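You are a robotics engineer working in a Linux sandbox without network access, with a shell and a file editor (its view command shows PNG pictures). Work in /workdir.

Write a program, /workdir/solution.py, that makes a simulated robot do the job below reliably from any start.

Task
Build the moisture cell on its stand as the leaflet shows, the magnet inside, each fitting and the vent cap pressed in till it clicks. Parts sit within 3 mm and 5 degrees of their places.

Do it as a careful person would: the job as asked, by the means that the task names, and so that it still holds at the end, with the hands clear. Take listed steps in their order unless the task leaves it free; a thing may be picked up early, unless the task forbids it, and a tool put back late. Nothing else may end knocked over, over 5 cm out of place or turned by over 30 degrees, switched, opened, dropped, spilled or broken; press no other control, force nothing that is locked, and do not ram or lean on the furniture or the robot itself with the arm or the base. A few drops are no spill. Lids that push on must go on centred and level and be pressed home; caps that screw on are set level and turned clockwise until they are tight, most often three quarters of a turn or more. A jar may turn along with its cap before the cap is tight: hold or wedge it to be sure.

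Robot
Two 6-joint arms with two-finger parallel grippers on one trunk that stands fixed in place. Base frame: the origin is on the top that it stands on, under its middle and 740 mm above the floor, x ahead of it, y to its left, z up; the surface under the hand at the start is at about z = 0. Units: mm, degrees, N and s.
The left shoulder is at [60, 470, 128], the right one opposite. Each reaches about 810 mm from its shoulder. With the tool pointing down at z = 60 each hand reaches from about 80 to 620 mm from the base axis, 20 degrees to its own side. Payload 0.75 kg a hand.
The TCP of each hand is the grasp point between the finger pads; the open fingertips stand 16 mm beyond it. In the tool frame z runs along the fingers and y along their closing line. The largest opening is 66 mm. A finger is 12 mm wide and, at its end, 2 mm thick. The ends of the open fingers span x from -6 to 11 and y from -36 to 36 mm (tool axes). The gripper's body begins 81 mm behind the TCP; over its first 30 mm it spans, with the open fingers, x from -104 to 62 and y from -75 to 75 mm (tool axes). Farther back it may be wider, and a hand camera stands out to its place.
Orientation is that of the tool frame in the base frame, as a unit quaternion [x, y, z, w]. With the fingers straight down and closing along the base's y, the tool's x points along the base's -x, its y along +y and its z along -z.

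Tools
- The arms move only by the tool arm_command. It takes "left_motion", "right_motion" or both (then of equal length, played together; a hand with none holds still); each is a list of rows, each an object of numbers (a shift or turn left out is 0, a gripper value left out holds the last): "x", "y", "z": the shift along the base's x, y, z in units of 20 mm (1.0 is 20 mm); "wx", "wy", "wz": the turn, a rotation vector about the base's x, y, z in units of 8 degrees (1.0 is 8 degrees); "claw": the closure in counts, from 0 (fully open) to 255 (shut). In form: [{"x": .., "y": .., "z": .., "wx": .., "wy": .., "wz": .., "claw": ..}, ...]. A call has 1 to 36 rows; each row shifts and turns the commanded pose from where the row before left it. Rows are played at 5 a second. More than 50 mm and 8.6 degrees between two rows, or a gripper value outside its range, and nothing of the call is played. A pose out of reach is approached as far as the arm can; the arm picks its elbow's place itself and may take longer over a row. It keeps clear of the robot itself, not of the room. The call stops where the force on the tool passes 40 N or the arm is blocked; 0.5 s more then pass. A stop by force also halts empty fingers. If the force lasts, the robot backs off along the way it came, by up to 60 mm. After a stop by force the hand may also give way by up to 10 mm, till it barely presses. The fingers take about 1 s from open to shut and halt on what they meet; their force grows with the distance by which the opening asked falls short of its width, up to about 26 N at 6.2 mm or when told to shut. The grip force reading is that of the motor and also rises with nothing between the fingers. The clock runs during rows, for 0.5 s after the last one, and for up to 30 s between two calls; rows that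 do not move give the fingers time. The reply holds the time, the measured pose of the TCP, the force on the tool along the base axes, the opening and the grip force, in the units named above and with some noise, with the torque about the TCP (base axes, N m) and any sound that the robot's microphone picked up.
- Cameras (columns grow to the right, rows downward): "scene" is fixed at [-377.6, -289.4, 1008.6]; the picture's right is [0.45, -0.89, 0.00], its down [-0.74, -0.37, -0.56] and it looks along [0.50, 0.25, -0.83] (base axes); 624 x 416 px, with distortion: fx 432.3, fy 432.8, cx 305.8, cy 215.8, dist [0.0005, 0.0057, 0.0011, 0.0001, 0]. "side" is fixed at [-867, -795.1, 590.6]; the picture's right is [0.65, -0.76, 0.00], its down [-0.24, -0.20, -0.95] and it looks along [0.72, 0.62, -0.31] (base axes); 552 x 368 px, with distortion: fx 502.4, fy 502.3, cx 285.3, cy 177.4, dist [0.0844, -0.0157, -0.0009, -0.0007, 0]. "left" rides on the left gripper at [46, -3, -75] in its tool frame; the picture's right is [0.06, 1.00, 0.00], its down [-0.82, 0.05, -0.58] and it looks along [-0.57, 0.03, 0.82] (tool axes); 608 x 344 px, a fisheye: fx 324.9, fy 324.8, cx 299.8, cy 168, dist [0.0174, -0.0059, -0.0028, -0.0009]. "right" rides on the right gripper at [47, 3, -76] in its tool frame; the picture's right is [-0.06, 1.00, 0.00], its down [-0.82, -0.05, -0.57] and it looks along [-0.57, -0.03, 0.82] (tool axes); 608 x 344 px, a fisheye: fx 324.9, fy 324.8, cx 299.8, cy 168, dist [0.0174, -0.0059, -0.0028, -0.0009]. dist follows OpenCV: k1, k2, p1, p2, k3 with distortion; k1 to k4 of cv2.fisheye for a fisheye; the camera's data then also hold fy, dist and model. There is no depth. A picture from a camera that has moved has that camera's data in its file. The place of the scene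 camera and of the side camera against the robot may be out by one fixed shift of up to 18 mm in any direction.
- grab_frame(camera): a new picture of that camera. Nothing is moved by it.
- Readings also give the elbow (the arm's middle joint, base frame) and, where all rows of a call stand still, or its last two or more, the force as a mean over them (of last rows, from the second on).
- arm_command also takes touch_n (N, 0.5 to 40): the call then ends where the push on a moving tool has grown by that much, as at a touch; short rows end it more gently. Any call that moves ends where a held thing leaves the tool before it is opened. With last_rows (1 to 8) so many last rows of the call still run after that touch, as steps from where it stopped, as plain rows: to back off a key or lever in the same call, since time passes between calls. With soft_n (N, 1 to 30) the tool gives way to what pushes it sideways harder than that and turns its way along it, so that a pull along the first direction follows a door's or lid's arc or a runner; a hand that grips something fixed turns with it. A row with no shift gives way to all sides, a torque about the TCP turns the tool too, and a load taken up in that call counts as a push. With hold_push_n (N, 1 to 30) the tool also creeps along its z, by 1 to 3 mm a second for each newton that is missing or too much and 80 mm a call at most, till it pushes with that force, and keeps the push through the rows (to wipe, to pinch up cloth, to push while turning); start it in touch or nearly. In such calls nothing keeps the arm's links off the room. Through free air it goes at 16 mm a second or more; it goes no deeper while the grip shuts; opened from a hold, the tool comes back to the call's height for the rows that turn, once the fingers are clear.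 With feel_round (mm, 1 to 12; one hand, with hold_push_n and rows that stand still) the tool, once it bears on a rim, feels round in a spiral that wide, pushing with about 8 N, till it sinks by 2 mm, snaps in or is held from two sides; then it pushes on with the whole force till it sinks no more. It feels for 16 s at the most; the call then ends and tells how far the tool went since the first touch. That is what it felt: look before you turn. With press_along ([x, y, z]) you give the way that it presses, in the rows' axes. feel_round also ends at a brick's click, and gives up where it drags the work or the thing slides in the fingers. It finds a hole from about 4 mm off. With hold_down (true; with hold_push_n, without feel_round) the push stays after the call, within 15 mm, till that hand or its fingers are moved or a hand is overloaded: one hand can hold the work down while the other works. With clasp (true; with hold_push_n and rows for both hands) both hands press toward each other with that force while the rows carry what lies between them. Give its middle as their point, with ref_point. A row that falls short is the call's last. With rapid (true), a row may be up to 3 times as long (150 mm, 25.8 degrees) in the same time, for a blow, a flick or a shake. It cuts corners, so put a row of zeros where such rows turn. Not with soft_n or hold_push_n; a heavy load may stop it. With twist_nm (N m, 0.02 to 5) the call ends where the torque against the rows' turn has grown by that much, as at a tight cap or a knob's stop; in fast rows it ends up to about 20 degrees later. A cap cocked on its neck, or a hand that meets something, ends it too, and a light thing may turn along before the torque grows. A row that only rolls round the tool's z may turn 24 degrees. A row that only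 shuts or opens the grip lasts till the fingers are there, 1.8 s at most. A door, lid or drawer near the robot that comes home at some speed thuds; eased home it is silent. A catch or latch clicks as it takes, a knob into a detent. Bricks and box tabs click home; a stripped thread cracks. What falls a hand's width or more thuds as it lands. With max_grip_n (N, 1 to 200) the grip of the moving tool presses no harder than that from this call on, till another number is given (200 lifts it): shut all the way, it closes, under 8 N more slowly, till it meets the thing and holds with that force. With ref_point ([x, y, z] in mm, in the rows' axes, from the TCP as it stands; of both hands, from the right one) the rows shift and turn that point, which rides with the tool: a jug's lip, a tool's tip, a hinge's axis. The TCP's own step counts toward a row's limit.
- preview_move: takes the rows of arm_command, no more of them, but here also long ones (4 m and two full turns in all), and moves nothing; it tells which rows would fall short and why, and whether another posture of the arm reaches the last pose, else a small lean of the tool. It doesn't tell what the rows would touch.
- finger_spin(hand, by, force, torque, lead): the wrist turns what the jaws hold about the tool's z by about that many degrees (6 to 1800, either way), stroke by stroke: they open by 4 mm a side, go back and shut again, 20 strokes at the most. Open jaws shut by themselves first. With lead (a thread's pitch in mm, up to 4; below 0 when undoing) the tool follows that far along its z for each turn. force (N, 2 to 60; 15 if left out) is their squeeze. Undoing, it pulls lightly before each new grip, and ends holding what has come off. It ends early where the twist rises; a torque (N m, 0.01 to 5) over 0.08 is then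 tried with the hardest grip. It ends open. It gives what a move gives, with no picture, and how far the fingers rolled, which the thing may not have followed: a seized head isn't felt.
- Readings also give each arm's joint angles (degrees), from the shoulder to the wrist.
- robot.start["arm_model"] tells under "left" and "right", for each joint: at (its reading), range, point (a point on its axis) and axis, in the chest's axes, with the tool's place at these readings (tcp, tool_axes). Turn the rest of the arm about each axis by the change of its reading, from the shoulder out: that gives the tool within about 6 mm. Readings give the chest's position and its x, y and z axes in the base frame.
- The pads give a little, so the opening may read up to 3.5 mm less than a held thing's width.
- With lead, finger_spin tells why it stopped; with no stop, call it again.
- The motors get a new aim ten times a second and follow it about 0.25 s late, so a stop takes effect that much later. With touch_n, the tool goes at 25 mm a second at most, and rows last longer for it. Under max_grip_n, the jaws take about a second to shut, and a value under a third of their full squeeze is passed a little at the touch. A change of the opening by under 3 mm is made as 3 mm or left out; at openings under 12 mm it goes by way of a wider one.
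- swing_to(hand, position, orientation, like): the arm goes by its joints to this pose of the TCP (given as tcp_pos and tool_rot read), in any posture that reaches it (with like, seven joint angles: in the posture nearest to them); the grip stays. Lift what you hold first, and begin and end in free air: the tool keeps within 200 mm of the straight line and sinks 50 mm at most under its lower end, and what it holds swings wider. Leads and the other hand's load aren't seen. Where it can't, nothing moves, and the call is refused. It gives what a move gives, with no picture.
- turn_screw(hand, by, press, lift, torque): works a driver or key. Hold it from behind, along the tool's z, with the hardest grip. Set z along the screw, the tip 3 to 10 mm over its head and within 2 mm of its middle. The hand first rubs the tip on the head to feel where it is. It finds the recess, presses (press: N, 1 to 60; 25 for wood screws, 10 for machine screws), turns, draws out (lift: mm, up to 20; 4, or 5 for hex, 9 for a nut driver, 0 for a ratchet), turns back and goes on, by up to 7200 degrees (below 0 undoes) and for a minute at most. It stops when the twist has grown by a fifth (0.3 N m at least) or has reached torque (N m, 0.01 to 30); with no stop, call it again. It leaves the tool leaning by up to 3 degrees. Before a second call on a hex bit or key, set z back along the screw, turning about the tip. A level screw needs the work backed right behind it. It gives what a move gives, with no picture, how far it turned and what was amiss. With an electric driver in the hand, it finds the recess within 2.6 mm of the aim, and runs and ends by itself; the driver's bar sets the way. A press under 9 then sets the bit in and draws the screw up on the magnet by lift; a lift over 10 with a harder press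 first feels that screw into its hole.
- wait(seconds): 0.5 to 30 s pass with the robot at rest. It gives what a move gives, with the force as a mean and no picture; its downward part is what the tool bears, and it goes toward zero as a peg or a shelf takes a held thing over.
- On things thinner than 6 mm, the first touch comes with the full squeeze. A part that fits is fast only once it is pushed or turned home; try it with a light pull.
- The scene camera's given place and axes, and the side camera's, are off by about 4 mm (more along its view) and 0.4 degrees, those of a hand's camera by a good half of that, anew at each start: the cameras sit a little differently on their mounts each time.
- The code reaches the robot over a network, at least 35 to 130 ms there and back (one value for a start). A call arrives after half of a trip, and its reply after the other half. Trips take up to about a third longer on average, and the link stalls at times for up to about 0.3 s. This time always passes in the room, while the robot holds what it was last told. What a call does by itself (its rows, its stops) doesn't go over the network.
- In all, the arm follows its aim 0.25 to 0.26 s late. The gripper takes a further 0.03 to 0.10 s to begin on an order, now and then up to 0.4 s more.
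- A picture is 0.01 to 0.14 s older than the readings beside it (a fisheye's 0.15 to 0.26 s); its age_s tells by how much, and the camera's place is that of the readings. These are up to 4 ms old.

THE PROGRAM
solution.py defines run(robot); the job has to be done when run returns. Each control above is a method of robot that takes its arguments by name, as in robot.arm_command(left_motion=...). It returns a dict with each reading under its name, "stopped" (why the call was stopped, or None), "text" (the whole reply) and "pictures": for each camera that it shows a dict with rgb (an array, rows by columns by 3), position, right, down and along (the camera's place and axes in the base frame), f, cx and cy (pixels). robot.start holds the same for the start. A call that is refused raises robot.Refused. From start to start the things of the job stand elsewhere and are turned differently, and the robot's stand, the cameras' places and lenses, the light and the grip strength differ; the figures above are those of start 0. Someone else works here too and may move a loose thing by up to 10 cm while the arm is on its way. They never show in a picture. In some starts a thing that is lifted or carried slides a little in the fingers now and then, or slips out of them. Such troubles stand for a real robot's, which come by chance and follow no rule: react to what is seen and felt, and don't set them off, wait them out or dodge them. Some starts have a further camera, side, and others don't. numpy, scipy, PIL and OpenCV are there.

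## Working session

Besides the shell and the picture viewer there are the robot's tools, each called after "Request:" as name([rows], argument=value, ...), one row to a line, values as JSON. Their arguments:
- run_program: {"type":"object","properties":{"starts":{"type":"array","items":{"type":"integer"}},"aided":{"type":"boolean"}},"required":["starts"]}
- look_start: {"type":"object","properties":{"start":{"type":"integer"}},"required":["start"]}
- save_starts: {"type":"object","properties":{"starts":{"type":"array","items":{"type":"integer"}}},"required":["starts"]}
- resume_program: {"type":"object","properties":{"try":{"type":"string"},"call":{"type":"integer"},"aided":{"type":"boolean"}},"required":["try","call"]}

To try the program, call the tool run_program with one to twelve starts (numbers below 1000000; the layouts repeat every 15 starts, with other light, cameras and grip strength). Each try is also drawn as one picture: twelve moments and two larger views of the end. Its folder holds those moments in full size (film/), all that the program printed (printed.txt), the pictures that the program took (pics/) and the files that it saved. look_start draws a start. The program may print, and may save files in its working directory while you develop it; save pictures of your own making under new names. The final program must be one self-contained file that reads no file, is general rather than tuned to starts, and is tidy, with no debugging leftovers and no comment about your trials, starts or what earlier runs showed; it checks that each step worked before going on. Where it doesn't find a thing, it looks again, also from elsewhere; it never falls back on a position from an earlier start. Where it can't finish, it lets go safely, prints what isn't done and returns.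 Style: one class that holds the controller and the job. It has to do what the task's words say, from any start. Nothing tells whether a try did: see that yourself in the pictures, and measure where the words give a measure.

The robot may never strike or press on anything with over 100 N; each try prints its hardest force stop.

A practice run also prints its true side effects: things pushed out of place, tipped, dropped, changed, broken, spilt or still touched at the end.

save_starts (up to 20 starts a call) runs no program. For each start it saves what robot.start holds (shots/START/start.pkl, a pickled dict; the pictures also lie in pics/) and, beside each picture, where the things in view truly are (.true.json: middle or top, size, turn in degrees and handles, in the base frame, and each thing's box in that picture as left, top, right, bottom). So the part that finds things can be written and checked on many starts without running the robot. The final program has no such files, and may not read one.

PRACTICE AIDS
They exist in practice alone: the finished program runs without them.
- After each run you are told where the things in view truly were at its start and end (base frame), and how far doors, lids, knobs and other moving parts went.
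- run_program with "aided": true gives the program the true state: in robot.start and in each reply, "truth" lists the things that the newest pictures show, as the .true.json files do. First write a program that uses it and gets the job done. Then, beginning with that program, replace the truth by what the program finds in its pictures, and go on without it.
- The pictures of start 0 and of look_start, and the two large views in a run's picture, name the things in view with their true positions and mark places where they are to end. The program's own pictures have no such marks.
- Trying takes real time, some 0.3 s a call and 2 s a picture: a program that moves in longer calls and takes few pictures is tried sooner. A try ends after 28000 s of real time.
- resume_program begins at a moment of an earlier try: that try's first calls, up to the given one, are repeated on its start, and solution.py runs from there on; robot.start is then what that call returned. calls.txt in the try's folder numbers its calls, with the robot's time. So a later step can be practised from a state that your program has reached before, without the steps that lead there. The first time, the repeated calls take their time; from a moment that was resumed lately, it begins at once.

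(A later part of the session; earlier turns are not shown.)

```bash
cd /workdir; ls; wc -l src/*
```

```text
__pycache__
build.py
cam.py
core.py
dev.py
dumptruth.py
ed.py
exp
fake.py
lg.sh
lint.py
m_cal.py
m_cal2.py
m_cal3.py
m_cal4.py
m_cand.py
m_det.py
m_f2.py
m_fing.py
m_hold.py
m_hold2.py
m_hold3.py
m_lid.py
m_mot.py
m_mot2.py
m_mot3.py
m_plan.py
m_plan2.py
m_play.py
m_st.py
m_st2.py
m_steps.py
m_ves.py
m_ves2.py
meas.py
mont.py
mont2.py
off.py
pics
runs
shots
solution.py
src
start0
v
  202 src/a_geom.py
  248 src/b_vision.py
  447 src/c_things.py
  159 src/d_control.py
  181 src/e_route.py
  152 src/f_find.py
  127 src/g_handle.py
  166 src/h_place.py
 1682 total
```

```bash
cd /workdir; cat src/a_geom.py src/e_route.py
```

```text
"""Builds the moisture cell: vessel, magnet, lid, five fittings and vent cap.

Poses are 4 x 4 matrices in the base frame; units are mm, degrees and N.
"""
from types import SimpleNamespace

import cv2
import numpy as np
from scipy.ndimage import map_coordinates
from scipy.spatial.transform import Rotation

UP = np.array([0.0, 0.0, 1.0])


# ---------------------------------------------------------------- poses

def turn(vector):
    """Rotation matrix of a rotation vector in degrees."""
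    return cv2.Rodrigues(np.radians(np.asarray(vector, float)))[0]


def turn_of(rotation):
    """Rotation vector, in degrees, of a rotation matrix."""
    return Rotation.from_matrix(rotation).as_rotvec(degrees=True)


def about_z(angle):
    c, s = np.cos(np.radians(angle)), np.sin(np.radians(angle))
    return np.array([[c, -s, 0], [s, c, 0], [0, 0, 1]])


def about_y(angle):
    c, s = np.cos(np.radians(angle)), np.sin(np.radians(angle))
    return np.array([[c, 0, s], [0, 1, 0], [-s, 0, c]])


def frame(place=(0, 0, 0), rotation=np.eye(3)):
    pose = np.eye(4)
    pose[:3, :3], pose[:3, 3] = rotation, place
    return pose


def upright(place, yaw=0.0):
    return frame(place, about_z(yaw))


def tool_at(place, heading, lean):
    """Tool pose whose fingers point down, leaning forward along a heading."""
    return frame(place, about_z(heading) @ about_y(180 - lean))


def inverse(pose):
    return frame(-pose[:3, :3].T @ pose[:3, 3], pose[:3, :3].T)


def apply(pose, points):
    return np.asarray(points, float) @ pose[:3, :3].T + pose[:3, 3]


def shifted(pose, shift):
    return frame(pose[:3, 3] + shift, pose[:3, :3])


def nudged(pose, twist):
    """The pose after a shift and a turn, both given in its own axes."""
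    return pose @ frame(twist[:3], turn(twist[3:6]))


def twist_between(start, end):
    step = inverse(start) @ end
    return np.r_[step[:3, 3], turn_of(step[:3, :3])]


def unit(vectors):
    vectors = np.asarray(vectors, float)
    return vectors / (np.linalg.norm(vectors, axis=-1, keepdims=True) + 1e-12)


def length(vector):
    return float(np.linalg.norm(vector))


def bearing(vector):
    return float(np.degrees(np.arctan2(vector[1], vector[0])))


def wrapped(angle):
    return (angle + 180) % 360 - 180


def tilt_of(pose):
    return float(np.degrees(np.arccos(np.clip(pose[2, 2], -1, 1))))


def eased(count):
    """Fractions of a way that starts and ends gently."""
    return (1 - np.cos(np.pi * np.arange(1, count + 1) / count)) / 2


def improved(misses, x, spread, widths):
    """Steps x toward small misses, heeding less those over a width; x itself is expected within its spread."""
    for width in widths:
        miss = misses(x)
        slopes = np.array([(misses(x + 0.01 * e) - miss) / 0.01 for e in np.eye(len(x))])
        weighted = slopes / (1 + (miss / width) ** 2)
        x = x - np.linalg.solve(weighted @ slopes.T + np.diag(spread ** -2), weighted @ miss + x / spread ** 2)
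    return x


# ---------------------------------------------------------------- arms

JOINTS = [0, 1, 3, 4, 5, 6]
STIFFNESS = np.array([0.75, 4.6, 4.0, 1.4, 2.5, 0.18])     # N m a degree
CAMERA_IN_TOOL = {
    'left': frame((47.05, -2.8, -75.7), turn((-28.1, -26.45, 83.62))),
    'right': frame((47.05, 2.8, -75.7), turn((-26.85, -28.5, 90.2))),
}


def make_arm(side, start):
    """The measures and the state of one arm."""
    model = start['arm_model'][side]
    shoulder, elbow, wrist = (np.array(model['point'][j], float) for j in (1, 3, 5))
    upper, handed = elbow - shoulder, np.sign(model['axis'][0][2])
    outward = upper @ about_z(handed * model['at'][0])[:, 0]
    limits = np.array(model['range'], float)[JOINTS]
    return SimpleNamespace(
        side=side, shoulder=shoulder + UP * start['chest position'][2],
        upper=length(upper), fore=length(wrist - elbow), hand=length(model['tcp'] - wrist),
        bend=np.degrees(np.arctan2(outward, upper[2])) - model['at'][1],
        low=limits[:, 0], high=limits[:, 1], signs=np.array([handed, 1, 1, handed, 1, handed]),
        offsets=np.zeros(6), shift=np.zeros(3), mount=np.zeros(6), sightings=[], fingertips=None,
        read=None, joints=None, opening=None, aim=None, lag=np.zeros(6), way=np.zeros(6),
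        load=None, grasp=None)


def links(arm, q):
    """Elbow, wrist and tool pose at the joint angles q."""
    waist = about_z(q[0])
    elbow = arm.shoulder + arm.upper * (waist @ about_y(q[1] + arm.bend))[:, 2]
    fore = waist @ about_y(q[1] + q[2])
    wrist = elbow + arm.fore * fore[:, 2]
    tool = fore @ about_z(q[3]) @ about_y(q[4]) @ about_z(q[5])
    return elbow, wrist, frame(wrist + arm.hand * tool[:, 2], tool)


def forward(arm, q):
    return links(arm, q)[2]


def backward(arm, pose, bent=1):
    """Joint angles for a tool pose, elbow up; None where it is out of reach."""
    wrist = pose[:3, 3] - arm.hand * pose[:3, 2] - arm.shoulder
    span = length(wrist)
    if not 60 < span < arm.upper + arm.fore - 0.5:
        return None
    slope = np.degrees(np.arccos(wrist[2] / span))
    at_shoulder, at_wrist = (
        np.degrees(np.arccos((span ** 2 + a ** 2 - b ** 2) / (2 * span * a)))
        for a, b in ((arm.upper, arm.fore), (arm.fore, arm.upper)))
    waist, lift = bearing(wrist), slope - at_shoulder - arm.bend
    rest = (about_z(waist) @ about_y(slope + at_wrist)).T @ pose[:3, :3]
    roll = bearing(bent * rest[:2, 2])
    pitch = bent * np.degrees(np.arccos(np.clip(rest[2, 2], -1, 1)))
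    spin = bearing((about_z(roll) @ about_y(pitch)).T @ rest[:, 0])
    return np.array([waist, lift, slope + at_wrist - lift, roll, pitch, spin])


def true_pose(arm, q):
    """Where the tool really is when the joints read q."""
    return shifted(forward(arm, q + arm.offsets), arm.shift)


def joints_for(arm, pose, spare=3.0):
    """Joint readings that put the tool truly at the pose; None outside their ranges."""
    q = backward(arm, shifted(pose, -arm.shift))
    if q is None:
        return None
    q = q - arm.offsets
    inside = np.all(q > arm.low + spare) and np.all(q < arm.high - spare)
    return q if inside and q[4] > 5 + spare and q[2] > 20 + spare else None


def lead(arm, q):
    """How far each joint's command has to lie beyond q, for its sag and its friction."""
    elbow, wrist, _ = links(arm, q)
    load = (0.006 * elbow + 0.013 * wrist - 0.019 * arm.shoulder) @ about_z(q[0])[:, 0]
    sag = np.array([0, -0.16 * (load - 2.5), 0, 0, 0, 0])
    return arm.lag + sag + arm.way * np.array([0.3, 0.2 + 0.08 * abs(load), 0.4, 0.12, 0.1, 0.1])


def levers(arm, q, spot):
    """How far a spot that rides with the tool goes for one degree of each joint."""
    here = apply(true_pose(arm, q), spot)
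    return np.array([(apply(true_pose(arm, q + 0.1 * e), spot) - here) / 0.1 for e in np.eye(6)]).T


def corrected(arm, q, pose):
    """A pose reported by the robot, with the arm's known errors taken out."""
    return true_pose(arm, q) @ inverse(forward(arm, q)) @ pose


    # ------------------------------------------------------------ keeping clear

    def obstacles(self, arm):
        """What an arm has to keep clear of, by name; what has not been seen yet is allowed for broadly."""
        found = {name: thing_obstacles(name, pose) for name, pose in self.things.items() if name != arm.load}
        found['bench'] = [lambda points: points[:, 2]]
        found['robot'] = fixed_obstacles(self.arms.values())
        found['other arm'] = arm_obstacles(self.other(arm))
        found.setdefault('rack', [block(frame(), (-100, -430, 0), (400, 430, 200))])
        found.setdefault('leaflet', [block(frame(), (350, -100, 0), (700, 650, 270))])
        return found

    def clearance(self, arm, path, opening=None, load=None, ignore=(), under=()):
        """For each set of joint readings, how far the hand and its load stay from all obstacles.

        The fingers may come close to the tops of the things named in under.
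        """
        opening = arm.opening if opening is None else opening
        hand = np.vstack([HAND_BODY, finger_body(opening, -1), finger_body(opening, 1)]
                         + ([] if load is None else [load]))
        points, own = [], []
        for q in path:
            elbow, wrist, tool = links(arm, q + arm.offsets)
            placed = apply(tool, hand)
            points.append(np.vstack([placed, np.linspace(elbow, wrist, 6) - UP * 45]) + arm.shift)
            own.append(bar(arm.shoulder, elbow, 50)(placed).min())
        flat = np.vstack(points)
        nearest = np.min([obstacle(flat + UP * 12 * (name in under))
                          for name, group in self.obstacles(arm).items() if name not in ignore
                          for obstacle in group], 0)
        return np.minimum(nearest.reshape(len(path), -1).min(1), own)

    def swing(self, arm, start, end, step):
        """Joint readings from one posture evenly to another."""
        span = sum(length(a[:3, 3] - b[:3, 3]) for a, b in (
            (forward(arm, start), forward(arm, (start + end) / 2)),
            (forward(arm, (start + end) / 2), forward(arm, end))))
        count = int(1.57 * max(span / step, abs(end - start).max() / 7)) + 2
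        return [start + (end - start) * share for share in eased(count)]

    def routes(self, arm, goal, step):
        """Ways to a posture, the low and short ones first."""
        start, end = self.where(arm), true_pose(arm, goal)
        yield self.swing(arm, arm.joints, goal, step)
        for height in range(100, 420, 30):
            if height > min(start[2, 3], end[2, 3]) + 10:
                tops = [shifted(p, UP * max(height - p[2, 3], 0)) for p in (start, end)]
                rise, fall = self.line(arm, start, tops[0], step), self.line(arm, tops[1], end, step)
                if rise and fall:
                    yield rise + self.swing(arm, rise[-1], fall[0], step) + fall
        dice = np.random.default_rng(0)
        for size in np.linspace(0.2, 1, 120):
            rise = self.line(arm, start, shifted(start, UP * dice.uniform(0, 150)), step) or [arm.joints]
            fall = self.line(arm, shifted(end, UP * dice.uniform(0, 150)), end, step) or [goal]
            via = (rise[-1] + fall[0]) / 2 + size * dice.normal(size=6) * (25, 20, 20, 25, 20, 40)
            via = np.clip(via, np.maximum(arm.low + 5, (-170, -90, 30, -120, 15, -170)), arm.high - 5)
            yield rise + self.swing(arm, rise[-1], via, step) + self.swing(arm, via, fall[0], step) + fall

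    def travel(self, arm, pose, margin=15.0):
        """Takes the hand to a pose by a way that keeps clear of everything; tells whether it got there."""
        goal = joints_for(arm, pose)
        if goal is None:
            return False
        load = None if arm.load is None else apply(arm.grasp, hull_of(arm.load))
        ends = self.clearance(arm, [arm.joints, goal], load=load)
        for path in self.routes(arm, goal, 40 if load is None else 25):
            places = np.array([forward(arm, q)[:3, 3] for q in [arm.joints] + path])
            gone = np.cumsum(np.linalg.norm(np.diff(places, axis=0), axis=1))
            needed = np.minimum(margin, np.minimum(ends[0] + 0.15 * gone, ends[1] + 0.15 * (gone[-1] - gone)))
            if np.all(self.clearance(arm, path, load=load) > needed - 2):
                return self.follow(arm, path, rest=2)
        return False

    def park(self, arm):
        """Takes a hand out of the other's way."""
        pose = tool_at(arm.shoulder + (190, 0, 200), 0, 0)
        return length(self.where(arm)[:3, 3] - pose[:3, 3]) < 20 or self.travel(arm, pose)

    def viewpoint(self, arm, target, distance, heading, lean, off_axis=28.0):
        """The tool pose whose camera sees the target this far away and this far off the fingers' line."""
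        pose = tool_at(target, heading, lean)
        in_tool = CAMERA_IN_TOOL[arm.side][:3, 3] + distance * about_y(-off_axis)[:, 2]
        return shifted(pose, -pose[:3, :3] @ in_tool)

    def go_and_look(self, arm, poses, margin=20.0):
        """Looks from the first of the poses that is free; None if none is."""
        for pose in poses:
            q = joints_for(arm, pose, 6)
            if q is not None and self.clearance(arm, [q])[0] > margin and self.travel(arm, pose):
                return self.look(arm)
        return None

    # ------------------------------------------------------------ calibration

    def sight_stand(self, view, guess, reach):
        """The stand's pose as this view shows it, or None."""
        eye = view.pose[:3, 3]
        guesses = [frame(eye + (guess[:3, 3] - eye) * scale, turn(unit(guess[:3, 3] - eye) * roll) @ guess[:3, :3])
                   for scale in (0.96, 1, 1.04) for roll in (-4, -2, 0, 2, 4)]
        found = fit([view], stand_shape, align(view, stand_shape, guesses, reach),
                    (40, 40, 40, 12, 12, 12), (8, 5, 3, 2, 2))
        return found.pose if found.match > 0.55 and found.sight > 0.6 else None

    def find_stand(self, arm):
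        """Looks over the bench till it sees the stand and notes its rough pose; tells whether it did."""
        for y in (0, 120, -120, 240, -240):
            target = point(150, y, 60)
            heading = bearing(target - arm.shoulder)
            view = self.go_and_look(arm, (self.viewpoint(arm, target, d, heading, 10) for d in (380, 430)))
            for middle in circles([view], 74, (-38, 31), 4) if view else ():
                guess = align(view, stand_shape, [upright(middle, yaw) for yaw in range(0, 360, 6)], 12)
                pose = self.sight_stand(view, guess, 8)
                if pose is not None:
                    ring = at_height(view, project(view, apply(pose, UP * DECK)), DECK)
                    self.things['stand'] = upright(ring * [1, 1, 0], bearing(pose[:3, 0]))
                    return True
        self.park(arm)
        return False

    def calibrate(self, arm):
        """Looks at the stand from several postures, to learn the errors of the arm and of its camera."""
        target = apply(self.things['stand'], (15, 0, 60))
        views = []
        for swing, lean, off_axis in ((0, 0, 32), (-35, -12, 36), (-65, 5, 28), (-35, 25, 20), (0, 35, 18),
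                                      (35, 25, 20), (65, 5, 28), (35, -12, 36), (0, 15, 20)):
            heading = bearing(target - arm.shoulder)
            view = self.go_and_look(arm, (
                self.viewpoint(arm, target, d, heading + share * swing, lean + more, off_axis)
                for share in (1, 0.7, 0.4) for more in (0, 10, 20) for d in range(240, 440, 20)))
            if view is not None:
                views.append(view)
                self.learn_from(arm, view, 50 if len(arm.sightings) < 3 else 16)
        if len(arm.sightings) < 4:
            return False
        self.learn_fingers(arm, views)
        self.views += views
        self.dev_cal(arm, views)
        return True

    def learn_from(self, arm, view, reach):
        """Adds a view of the stand to an arm's sightings."""
        seen = self.sight_stand(view, self.things['stand'], reach)
        if seen is not None:
            arm.sightings.append((view.joints, view.reported, inverse(view.pose) @ nudged(seen, STAND_MIDDLE)))
            self.fit_errors()

    def learn_fingers(self, arm, views):
        """Finds the fingertips in the mean of an arm's pictures, in which all else is blurred."""
        mean = SimpleNamespace(**vars(views[0]))
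        mean.layers, mean.free = np.mean([v.layers for v in views], 0), np.ones_like(mean.free)
        mean.pose = nudged(CAMERA_IN_TOOL[arm.side], arm.mount)
        shape = finger_shape(arm.opening)
        guess = align(mean, shape, [frame(mean.pose[:3, 2] * d) for d in (-4, -2, 0, 2, 4)], 14, 1)
        found = fit([mean], shape, frame(guess[:3, 3]), (5, 5, 5, 0, 0, 0), (4, 3, 2, 2), 1.5, frame())
        self.dev_fing = (found.pose[:3, 3], found.match)
        if found.match > 0.55 and length(found.pose[:3, 3]) < 6:
            arm.fingertips = apply(inverse(mean.pose) @ found.pose, UP * 16)
            self.fit_errors()

    def fit_errors(self):
        """Fits the stand's place and both arms' joint offsets, base shifts and camera mounts to all sightings."""
        arms = list(self.arms.values())
        spread = np.r_[1e3, 1e3, 1e3, np.tile(np.r_[1.5, 1, 1, 3, 3, 3, 3, 3, 3, 2.5, 2.5, 4.5, 0.3, 0.3, 0.3], 2)]

        def misses(x):
            self.things['stand'] = upright((x[0], x[1], 0), x[2])
            middle, found = nudged(self.things['stand'], STAND_MIDDLE), []
            for arm, errors in zip(arms, x[3:].reshape(2, 15)):
                arm.offsets, arm.shift, arm.mount = errors[:6], errors[6:9], errors[9:]
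                found += [twist_between(middle, nudged(corrected(arm, q, reported), arm.mount) @ relative)
                          / np.repeat((0.4, 0.2), 3) for q, reported, relative in arm.sightings]
            for arm in arms:
                if arm.fingertips is not None:
                    camera = nudged(CAMERA_IN_TOOL[arm.side], arm.mount)
                    found.append((apply(camera, arm.fingertips) - UP * 16) / (0.3, 0.2, 0.5))
            return np.concatenate(found)

        stand = self.things['stand']
        start = np.r_[stand[:2, 3], bearing(stand[:3, 0]),
                      np.ravel([np.r_[arm.offsets, arm.shift, arm.mount] for arm in arms])]
        self.dev_res = misses(improved(misses, start, spread, (50, 10, 4, 2.5, 2.5)))
```

```bash
cd /workdir; cat src/c_things.py
```

```text
# ---------------------------------------------------------------- the things
# The stand's frame lies on the bench under the middle of its ring, x toward the rod.

DECK = 62.0
STAND_LOW, STAND_HIGH = (-65, -60, 3), (95, 60, DECK)
STAND_MIDDLE = (15, 0, 52, 0, 0, 0)
ROD_X, ROD_TOP = 68.0, 189.0


def point(x, y, z):
    return np.array([x, y, z], float)


def stand_shape(eye):
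    return np.vstack([
        box_outline(STAND_LOW, STAND_HIGH, 5, eye, 14),
        rim(UP * 76, 38, eye, 'far', 24, -1), rim(UP * DECK, 38, eye, 'near', 24, -1),
        rim(UP * DECK, 31, eye, 'far', 16, 1, 0.65), rim(UP * 73, 31, eye, 'near', 16, 1, 0.65),
        rim(point(ROD_X, 0, 138.5), 10, eye, 'near', 8, -1, 0.7),
        flanks(point(ROD_X, 0, 64), 5, 23, eye, 6, -1)])


def finger_shape(opening):
    """The edges of both fingers as the hand's camera sees them, in the tool's frame."""
    parts = []
    for s in (-1, 1):
        near, far, back, inner = (point(x, s * (y + opening / 2), z) for x, y, z in (
            (8.4, 0, 15.6), (-1.9, -0.1, 15.3), (14.1, 16, -16.4), (-16.8, 4, -26.4)))
        parts += [edge(near, back, (-1, -s, -1), 14), edge(near, far, (0, s, -1), 6),
                  edge(far, inner, (1, s, 0), 14)]
    return lambda eye: np.vstack(parts)


def finger_body(opening, side):
    """Points on the edges of one finger, in the tool's frame."""
    levels = np.array([16, 11, 5, -2, -10, -20, -30, -42, -60, -80], float)
    x0, x1, thick = (np.interp(-levels, [-16, 14, 42, 80], v) for v in (
        (-3, -12, -22, -22), (9, 14, 20, 20), (2, 17, 30, 30)))
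    return np.vstack([np.c_[x, side * (opening / 2 + y), levels]
                      for x in (x0, (x0 + x1) / 2, x1) for y in (0 * thick, thick)])


def grid_points(xs, ys, zs):
    return np.stack(np.meshgrid(xs, ys, zs), -1).reshape(-1, 3).astype(float)


HAND_BODY = np.vstack([
    grid_points(np.linspace(-40, 62, 7), np.linspace(-75, 75, 10), (-81,)),
    grid_points((-40, 10, 62), np.linspace(-75, 75, 10), (-96, -111)),
    grid_points((-104, -88, -72, -56), (-35, -17, 0, 17, 35), (-81, -115, -150)),
    grid_points((-40, 0, 45), (-45, -15, 15, 45), (-135, -160, -185, -210, -235)),
    grid_points((40, 60), (-12, 12), (-68,))])


# The vessel's and the lid's frames lie under their middles, the lid's x toward its eye.
# A fitting's and the cap's frames lie at the shoulder between head and plug.

LID_TOP, LID_SEAT = 19.0, 141.0
RACK_TOP, RACK_PITCH = 92.0, 37.7
HOLDER_TOP, SOCKET = 12.0, point(35, 0, 22)
PLUG = 12.0


def fitting(port, slot, head, below, hue=None, radius=8.0):
    """A fitting: its port in the lid, its slot in the rack, its head's height and its length below that."""
    return SimpleNamespace(
        port=point(*(16.26 * np.array(port)), LID_TOP), slot=point(slot * RACK_PITCH, 0, RACK_TOP),
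        head=head, below=below, hue=hue, radius=radius, rest=RACK_TOP,
        shape=tube_shape if hue is None else lambda eye: head_shape(eye, radius - 0.25, head),
        body=[(radius, 0, head), (6, -PLUG, 0), (2, -below, 0)])


def head_shape(eye, radius, height):
    parts = [flanks(UP, radius, height - 3, eye, 8, 1, COLOUR),
             rim(UP * 0, radius, eye, 'near' if eye[2] > 0 else 'far', 10, 1, 0.8, COLOUR),
             rim(UP * height, radius - 0.8, eye, 'far' if eye[2] > height else 'near', 10, 1, 0.7, COLOUR)]
    if unit(eye - UP * height)[2] > 0.3:
        parts.append(rim(UP * height, 4, eye, 'all', 16, -1, layer=COLOUR))
    return np.vstack(parts)


def tube_shape(eye):
    """The drying tube's glass rim."""
    return np.vstack([rim(UP * 84, radius, eye, 'all', 24, layer=EITHER) for radius in (11, 9)])


def cell_shape(filled):
    """The lid on the vessel: the rings round its empty ports and the tops of the fittings in the others."""
    def shape(eye):
        parts = [rim(UP * LID_TOP, 45, eye, 'far', 16, layer=EITHER)]
        for name in FITTINGS:
            part = PARTS[name]
            layer = GREY if part.hue is None else COLOUR
            if name not in filled:
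                parts += [rim(part.port + UP * 0.4, radius, eye, 'all', 16, sign, layer=layer)
                          for radius, sign in ((9.5, 1), (7.6, -1))]
            elif part.hue is not None:
                parts.append(rim(part.port + UP * part.head, 4, eye, 'all', 12, -1, layer=COLOUR))
        return np.vstack(parts)
    return shape


def vessel_shape(eye):
    return np.vstack([rim(UP * 87, 42, eye, 'all', 60), rim(UP * 87, 36.5, eye, 'all', 48, -1)])


def lid_shape(eye):
    boss = point(ROD_X, 0, 0)
    disc = np.vstack([rim(UP * LID_TOP, 45, eye, 'far', 36, 1, 0.95), rim(UP * 7, 45, eye, 'near', 30, 1, 0.9)])
    ear = np.vstack([rim(boss + UP * 27, 12, eye, 'far', 14), rim(boss + UP * 7, 12, eye, 'near', 10)])
    parts = [disc[(disc[:, 0] < 0) | (abs(disc[:, 1]) > 15)], ear[ear[:, 0] > ROD_X - 6],
             rim(boss + UP * 27, 6, eye, 'near', 6, -1, 0.7)]
    for name in FITTINGS:
        port = PARTS[name].port
        parts.append(rim(port - UP * 0.7, 6.6, eye, 'near', 6, -1, 0.7))
        if name in ('septum stopper', 'dosing tip', 'platinum electrode'):
            parts.append(rim(port, 9.3, eye, 'all', 10, 1, layer=COLOUR))
    return np.vstack(parts)


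def cap_shape(eye):
    return np.vstack([rim(UP * 15, 11.3, eye, 'far', 14), rim(UP * 0.5, 11.8, eye, 'near', 12),
                      flanks(UP, 11.9, 13, eye, 3)])


def magnet_shape(eye):
    along = unit(np.array([1, 0, 0]) - unit(eye) * unit(eye)[0])
    across = np.cross(unit(eye), along)
    parts = []
    for s in (-1, 1):
        angles = np.radians(np.linspace(-65, 65, 6))[:, None]
        radial = s * np.cos(angles) * along + np.sin(angles) * across
        end, side = point(11.2, 0, 0), 4.3 * s * across
        parts += [edge(side - end, side + end, side / 4.3, 9),
                  outline(s * end + 4.3 * radial, radial, np.cross(unit(eye), radial))]
    return np.vstack(parts)


def level_rectangle(half_length, half_width, z, count):
    """The edges of a level top that is brighter than what is round it."""
    return box_outline((-half_length, -half_width, z - 0.01), (half_length, half_width, z), 0, UP * 1e4, count)


def holder_shape(eye):
    """The dark plate for the small parts, and the hole of the socket on it."""
    return np.vstack([level_rectangle(60, 25, HOLDER_TOP, 14), rim(SOCKET, 8.6, eye, 'all', 24, -1)])


def rack_shape(names):
    """The rack with those of the coloured fittings that still stand in it."""
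    def shape(eye):
        parts = [box_outline((-105, -35, RACK_TOP - 5), (105, 35, RACK_TOP), 0, eye, 12)]
        for part in (PARTS[name] for name in names if PARTS[name].hue is not None):
            parts.append(part.shape(eye - part.slot) + np.r_[part.slot, np.zeros(7)])
        return np.vstack(parts)
    return shape


PARTS = {
    'vessel': SimpleNamespace(shape=vessel_shape, rest=0.0, body=[(31, 0, 55), (41, 55, 86)]),
    'magnet': SimpleNamespace(shape=magnet_shape, rest=4.0, body=[(15, -4, 4)]),
    'lid': SimpleNamespace(shape=lid_shape, rest=0.0, body=[(34, 0, 7), (45, 7, LID_TOP)]),
    'septum stopper': fitting((0, 0), -1, 20, 12, hue=0),
    'dosing tip': fitting((-1, 1), 2, 34, 62, hue=135),
    'drain tip': fitting((-1, -1), 0, 34, 74, hue=48),
    'platinum electrode': fitting((1, 1), -2, 52, 66, hue=220),
    'drying tube': fitting((1, -1), 1, 84, 12, radius=11.0),
    'vent cap': SimpleNamespace(shape=cap_shape, rest=8.0, body=[(12, 0, 15), (9, -8, 0)]),
}
FITTINGS = [name for name, part in PARTS.items() if hasattr(part, 'port')]


def shape_of(name, racked=FITTINGS):
    return rack_shape(racked) if name == 'rack' else PARTS[name].shape


def middle_of(name, pose):
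    """The place on a thing at which to look."""
    return apply(pose, UP * {'rack': RACK_TOP, 'vessel': 87, 'lid': LID_TOP, 'vent cap': 7}.get(name, 0))


def alike(pose, other, name):
    """Whether two poses of a thing are much the same."""
    turned = name in ('lid', 'rack') and pose[:3, 0] @ other[:3, 0] < 0.98
    return length(pose[:3, 3] - other[:3, 3]) < 6 and not turned


def hull_of(name):
    """Points on a part's surface, in its own frame."""
    if name == 'magnet':
        return grid_points((-14, -7, 0, 7, 14), (-3, 3), (-3, 3))
    rings = [(0, *cylinder) for cylinder in PARTS[name].body] + [(ROD_X, 12, 7, 27)] * (name == 'lid')
    return np.vstack([rim(point(x, 0, z), radius, UP, 'all', 4 + int(radius / 2))[:, :3]
                      for x, radius, bottom, top in rings
                      for z in np.linspace(bottom, top, 2 + int((top - bottom) / 20))])


def colour_spots(view, hue):
    """Pixels at the middles of the larger patches of a colour."""
    hsv = cv2.cvtColor(view.rgb, cv2.COLOR_RGB2HSV)
    mask = (abs(wrapped(hsv[..., 0] - hue)) < 22) & (hsv[..., 1] > 0.4) & (view.layers[COLOUR] > 35)
    _, _, stats, middles = cv2.connectedComponentsWithStats(mask.astype(np.uint8) * view.free)
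    return [middles[k] for k in 1 + np.argsort(-stats[1:, cv2.CC_STAT_AREA])[:4]
            if stats[k, cv2.CC_STAT_AREA] > 30]


def bright_spots(view, z, least, most):
    """Poses at height z of bright patches of a given area in mm2, x along their length."""
    grey, found = view.layers[GREY], []
    for level in (0.5, 0.75):
        dark, bright = np.percentile(grey[view.free > 0], (15, 99.95))
        mask = (grey > dark + level * (bright - dark)).astype(np.uint8) * view.free
        count, labels, stats, middles = cv2.connectedComponentsWithStats(mask)
        for k in range(1, count):
            place = at_height(view, middles[k], z)
            area = stats[k, cv2.CC_STAT_AREA] * (length(place - view.pose[:3, 3]) / view.focal[0]) ** 2
            on_bench = BENCH[0] < place[0] < BENCH[1] and BENCH[2] < place[1] < BENCH[3]
            if least < area < most and on_bench and all(length(place - p[:3, 3]) > 4 for p in found):
                points = at_height(view, np.argwhere(labels == k)[:, ::-1], z)[:, :2]
                found.append(upright(place, bearing(np.linalg.eigh(np.cov(points.T))[1][:, 1])))
    return found


def rack_guesses(view):
    """Poses of the rack that two coloured heads in a view suggest."""
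    heads = [(part.slot[0], at_height(view, pixel, RACK_TOP + part.head / 2))
             for part in (PARTS[name] for name in FITTINGS) if part.hue is not None
             for pixel in colour_spots(view, part.hue)]
    return [upright((a - unit((b - a) * [1, 1, 0]) * along_a) * [1, 1, 0], bearing(b - a))
            for along_a, a in heads for along_b, b in heads
            if along_b > along_a and abs(length((b - a)[:2]) - (along_b - along_a)) < 8]


def on_level(view, pose, z, middle=LID_TOP):
    """An upright pose at height z whose point at the height middle lies on the same line of sight."""
    place = at_height(view, project(view, apply(pose, UP * middle)), z + middle)
    return upright(place - UP * middle, bearing(pose[:3, 0]))


def guesses_for(view, name):
    """Poses at which a view may show a thing that stands on the bench."""
    if name == 'vessel':
        return [upright(place) for place in circles([view], 87, (42, -36.5), 2)]
    if name == 'lid':
        return [on_level(view, align(view, lid_shape, [upright(place, yaw) for yaw in range(0, 360, 8)], 4), 0)
                for place in circles([view], 14, (45,), 2)]
    if name == 'magnet':
        return [on_level(view, pose, z, 0) for pose in bright_spots(view, 4, 90, 450) for z in (4, 16)]
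    if name == 'vent cap':
        return [shifted(pose, UP * -8) for pose in bright_spots(view, 16, 220, 950)]
    top = level_rectangle(105, 35, RACK_TOP, 60)
    return rack_guesses(view) or [pose @ upright((0, 0, 0), yaw) for yaw in (0, 180)
                                  for pose in spotted([view], top, range(0, 180, 4), 2, 3.0)]


def find_leaflet(views):
    """The leaflet's pose, from its foot and the sides of its base; None if the views do not show it."""
    rows = np.vstack([edge((0, -250, 2), (0, 250, 2), (-1, 0, 0), 160)]
                     + [edge((0, y, 2), (120, y, 2), (0, np.sign(y), 0), 40) for y in (-210, 210)])
    found = spotted(views, rows, np.arange(-40, 40, 1.5), 1, 3.0)
    return found[0] if found else None


def find_holder(views):
    """The pose of the holder for the small parts; None if the views do not show it."""
    for guess in spotted(views, level_rectangle(60, 25, HOLDER_TOP, 40), range(0, 180, 3), 2, floor=1.0):
        middle = apply(guess, UP * HOLDER_TOP)
        near = sorted((view for view in views if shown(view, project(view, middle))),
                      key=lambda view: length(view.pose[:3, 3] - middle))[:4]
        fits = [fit(near, holder_shape, guess @ upright((0, 0, 0), yaw), (4, 4, 0, 0, 0, 4), (5, 3, 2), 3)
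                for yaw in (0, 180) if near]
        say('  holder', [(f.pose[:2, 3], round(bearing(f.pose[:3, 0])), round(f.match, 2), round(f.sight, 2)) for f in fits])
        if fits and max(seen.match for seen in fits) > 0.5:
            return max(fits, key=lambda seen: seen.match).pose
    return None


def support(views, shape, pose):
    """How strongly some views show a shape at a pose: matching edge points count for it, missing ones against."""
    total = 0.0
    for view in views:
        seen = trace(view, shape, pose, 2.5, 14)
        if seen.visible > 0.3 * seen.total:
            total += (len(seen.points) - 0.4 * seen.visible) / seen.total
    return total


# ---------------------------------------------------------------- room
# An obstacle is a function that gives the distances of points from its surface.

def block(pose, low, high):
    middle, half = np.add(low, high) / 2, np.subtract(high, low) / 2
    into = inverse(pose)

    def distance(points):
        out = abs(apply(into, points) - middle) - half
        return np.linalg.norm(np.maximum(out, 0), axis=-1) + np.minimum(out.max(-1), 0)
    return distance


def post(pose, radius, bottom, top, bore=-1e3):
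    into = inverse(pose)

    def distance(points):
        p = apply(into, points)
        out = np.hypot(p[:, 0], p[:, 1])
        side, ends = np.maximum(out - radius, bore - out), np.maximum(bottom - p[:, 2], p[:, 2] - top)
        return np.hypot(np.maximum(side, 0), np.maximum(ends, 0)) + np.minimum(np.maximum(side, ends), 0)
    return distance


def octagon(pose, half, top):
    squares = [block(pose @ upright((0, 0, 0), yaw), (-half, -half, 0), (half, half, top)) for yaw in (0, 45)]
    return lambda points: np.maximum(squares[0](points), squares[1](points))


def bar(start, end, radius):
    start, way = np.array(start, float), np.subtract(end, start)

    def distance(points):
        share = np.clip((points - start) @ way / (way @ way), 0, 1)
        return np.linalg.norm(points - start - share[:, None] * way, axis=1) - radius
    return distance


def arm_obstacles(arm):
    elbow, wrist, _ = links(arm, arm.joints + arm.offsets)
    tool = true_pose(arm, arm.joints)
    return [bar(arm.shoulder, elbow, 60), bar(elbow, wrist, 50), bar(wrist, apply(tool, UP * -100), 55),
            block(tool, (-104, -75, -150), (62, 75, -75)), block(tool, (-20, -55, -80), (20, 55, 16))]


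def fixed_obstacles(arms):
    """The robot's mast and the feet of its arms."""
    found = [post(frame(), 55, 0, 110), bar((0, 0, 60), (-110, 0, 600), 28),
             block(frame(), (-200, -80, 560), (30, 80, 800))]
    for arm in arms:
        foot = upright(arm.shoulder * [1, 1, 0])
        found += [octagon(foot, 104, 22), post(foot, 57, 0, 200), block(foot, (-200, -55, 0), (0, 55, 80))]
    return found


def stand_obstacles(pose):
    rod = nudged(pose, (ROD_X, 0, 0, 0, 0, 0))
    return [block(pose, STAND_LOW, STAND_HIGH), post(pose, 38, DECK, 76),
            post(rod, 5, DECK, ROD_TOP), post(rod, 10, 138, 148)]


def thing_obstacles(name, pose):
    if name == 'stand':
        return stand_obstacles(pose)
    if name == 'rack':
        return [block(pose, (-105, -35, 0), (105, 35, RACK_TOP))]
    if name == 'leaflet':
        return [block(nudged(pose, (0, 0, 0, 0, 30, 0)), (-3, -215, 0), (30, 215, 310)),
                block(pose, (140, -215, 0), (200, 215, 265)), block(pose, (0, -215, 0), (200, 215, 8))]
    if name == 'holder':
        return [block(pose, (-58.5, -23.5, 0), (58.5, 23.5, HOLDER_TOP))]
    if name == 'socket':
        pegs = [post(pose @ frame((x, y, 0)), 1.5, 0, HOLDER_TOP + 4) for x in (-36, -16) for y in (-6, 6)]
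        return pegs + [post(pose @ frame(SOCKET), 12, -SOCKET[2], 0)]
    if name == 'vessel':
        return [post(pose, 31, 0, 62, 27.5), post(pose, 36, 62, 74, 30), post(pose, 41, 74, 86, 33.5)]
    if name == 'magnet':
        return [bar(apply(pose, (-11, 0, 0)), apply(pose, (11, 0, 0)), 4)]
    found = [post(pose, *cylinder) for cylinder in PARTS[name].body]
    return found + [post(nudged(pose, (ROD_X, 0, 0, 0, 0, 0)), 12, 7, 27)] * (name == 'lid')


# ---------------------------------------------------------------- grips

PAD_X = 3.0
PADS = point(PAD_X, 0, 12)
HOVER = 14.0        # the open fingers come straight down from this height
EMPTY = 2.0         # shut fingers that read less than this hold nothing
REGRIP = -3.0       # a part whose hold rates lower than this for setting it in is set down and taken anew
ASIDES = ((0, 0), (0, 1.3), (0, -1.3), (1.3, 0), (-1.3, 0), (0, 2.6), (0, -2.6))


def pinch(place, heading, lean, depth):
    """The tool pose whose pads meet at a place, depth mm beyond the TCP."""
    return nudged(tool_at(place, heading, lean), (-PAD_X, 0, -depth, 0, 0, 0))


def tip_drop(lean, depth):
    """How far the fingers' lowest corner lies under the place where their pads meet."""
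    return 6 * abs(np.sin(np.radians(lean))) + (16 - depth) * np.cos(np.radians(lean))


def grips_of(name):
    """Ways to hold a part: the tool's pose in its frame, the width held, the opening to come with, a cost."""
    def grip(tool, width, opening, cost):
        return SimpleNamespace(tool=tool, width=width, opening=opening, cost=cost)

    if name == 'vessel':
        return [grip(pinch((0, side * 39, 85.5), 0, lean, 10), 5.7, 30, abs(lean) / 8)
                for lean in (0, 12, 24, 36) for side in (-1, 1)]
    if name == 'lid':
        return [grip(pinch((ROD_X, 0, 20.5 + tip_drop(lean, 13)), heading, lean, 13), 24, 40, abs(lean) / 5)
                for lean in (0, 10, 18, 26, 34, -12, -26) for heading in (-90, 90)]
    if name == 'magnet':
        ways = [(0, heading, 8, 24, abs(heading) / 4) for heading in (0, -18, 18, -32, 32)]
        ways += [(aside, 90 + skew, 30, 40, 4 + 2 * abs(aside) + abs(skew) / 3)
                 for aside in (0, -2, 2) for skew in (0, -9, 9)]
        return [grip(pinch((0, aside, tip_drop(lean, 14) - 3), heading, lean, 14), width, opening, cost + abs(lean) / 5)
                for lean in (0, 12, 24, 34, -12) for aside, heading, width, opening, cost in ways]
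    if name == 'vent cap':
        return [grip(pinch((0, 0, 9), 0, lean, 11), 24, 40, abs(lean - 15) / 8) for lean in (0, 15, 28, 38, 48)]
    part = PARTS[name]
    return [grip(pinch((0, 0, max(part.head - 11, 14)), 0, lean, 9), 2 * part.radius, 2 * part.radius + 13,
                 abs(lean - 15) / 8) for lean in (0, 15, 28, 38, 48)]


def yaws_of(name):
    """The turns about its upright axis that leave a part as it is."""
    return {'lid': (0,), 'magnet': (0, 180)}.get(name, range(0, 360, 10))


def backed(pose, distance):
    """A tool pose drawn back along the fingers."""
    return nudged(pose, (0, 0, -distance, 0, 0, 0))


def rise_of(name):
    """How far a part has to be raised from its seat to be free of it."""
    return {'vessel': 24, 'magnet': 52, 'lid': 50, 'vent cap': 20}.get(name) or PARTS[name].below + 12


def poses_round(name, tool):
    """The tool's poses on its way to and from a part, and with the part."""
    return [backed(tool, 55), backed(tool, 25), tool] + [
        shifted(tool, UP * height) for height in (HOVER / 2, HOVER, rise_of(name) * 0.6, rise_of(name))]


def entries_of(name):
    """The narrow places on a part's way down into its seat.

    Each has the point that has to find its way in and three heights of the part over its seat:
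    where that starts, where it is through at the latest, and how far to go.
    """
    if name in FITTINGS:
        below = PARTS[name].below
        return [(-UP * below, below, below - 4.5, below - 9)] * (below > PLUG) + [(-UP * PLUG, PLUG, 7.5, 3)]
    return {'vessel': [(UP * 0, 14, 2.5, -1)], 'magnet': [(UP * 0, 10, 5, 0)], 'vent cap': [(UP * -8, 8, 5.2, 2.5)],
            'lid': [(point(ROD_X, 0, 7), 41, 35.5, 30), (UP * 0, 7, 3, -0.5)]}[name]
```

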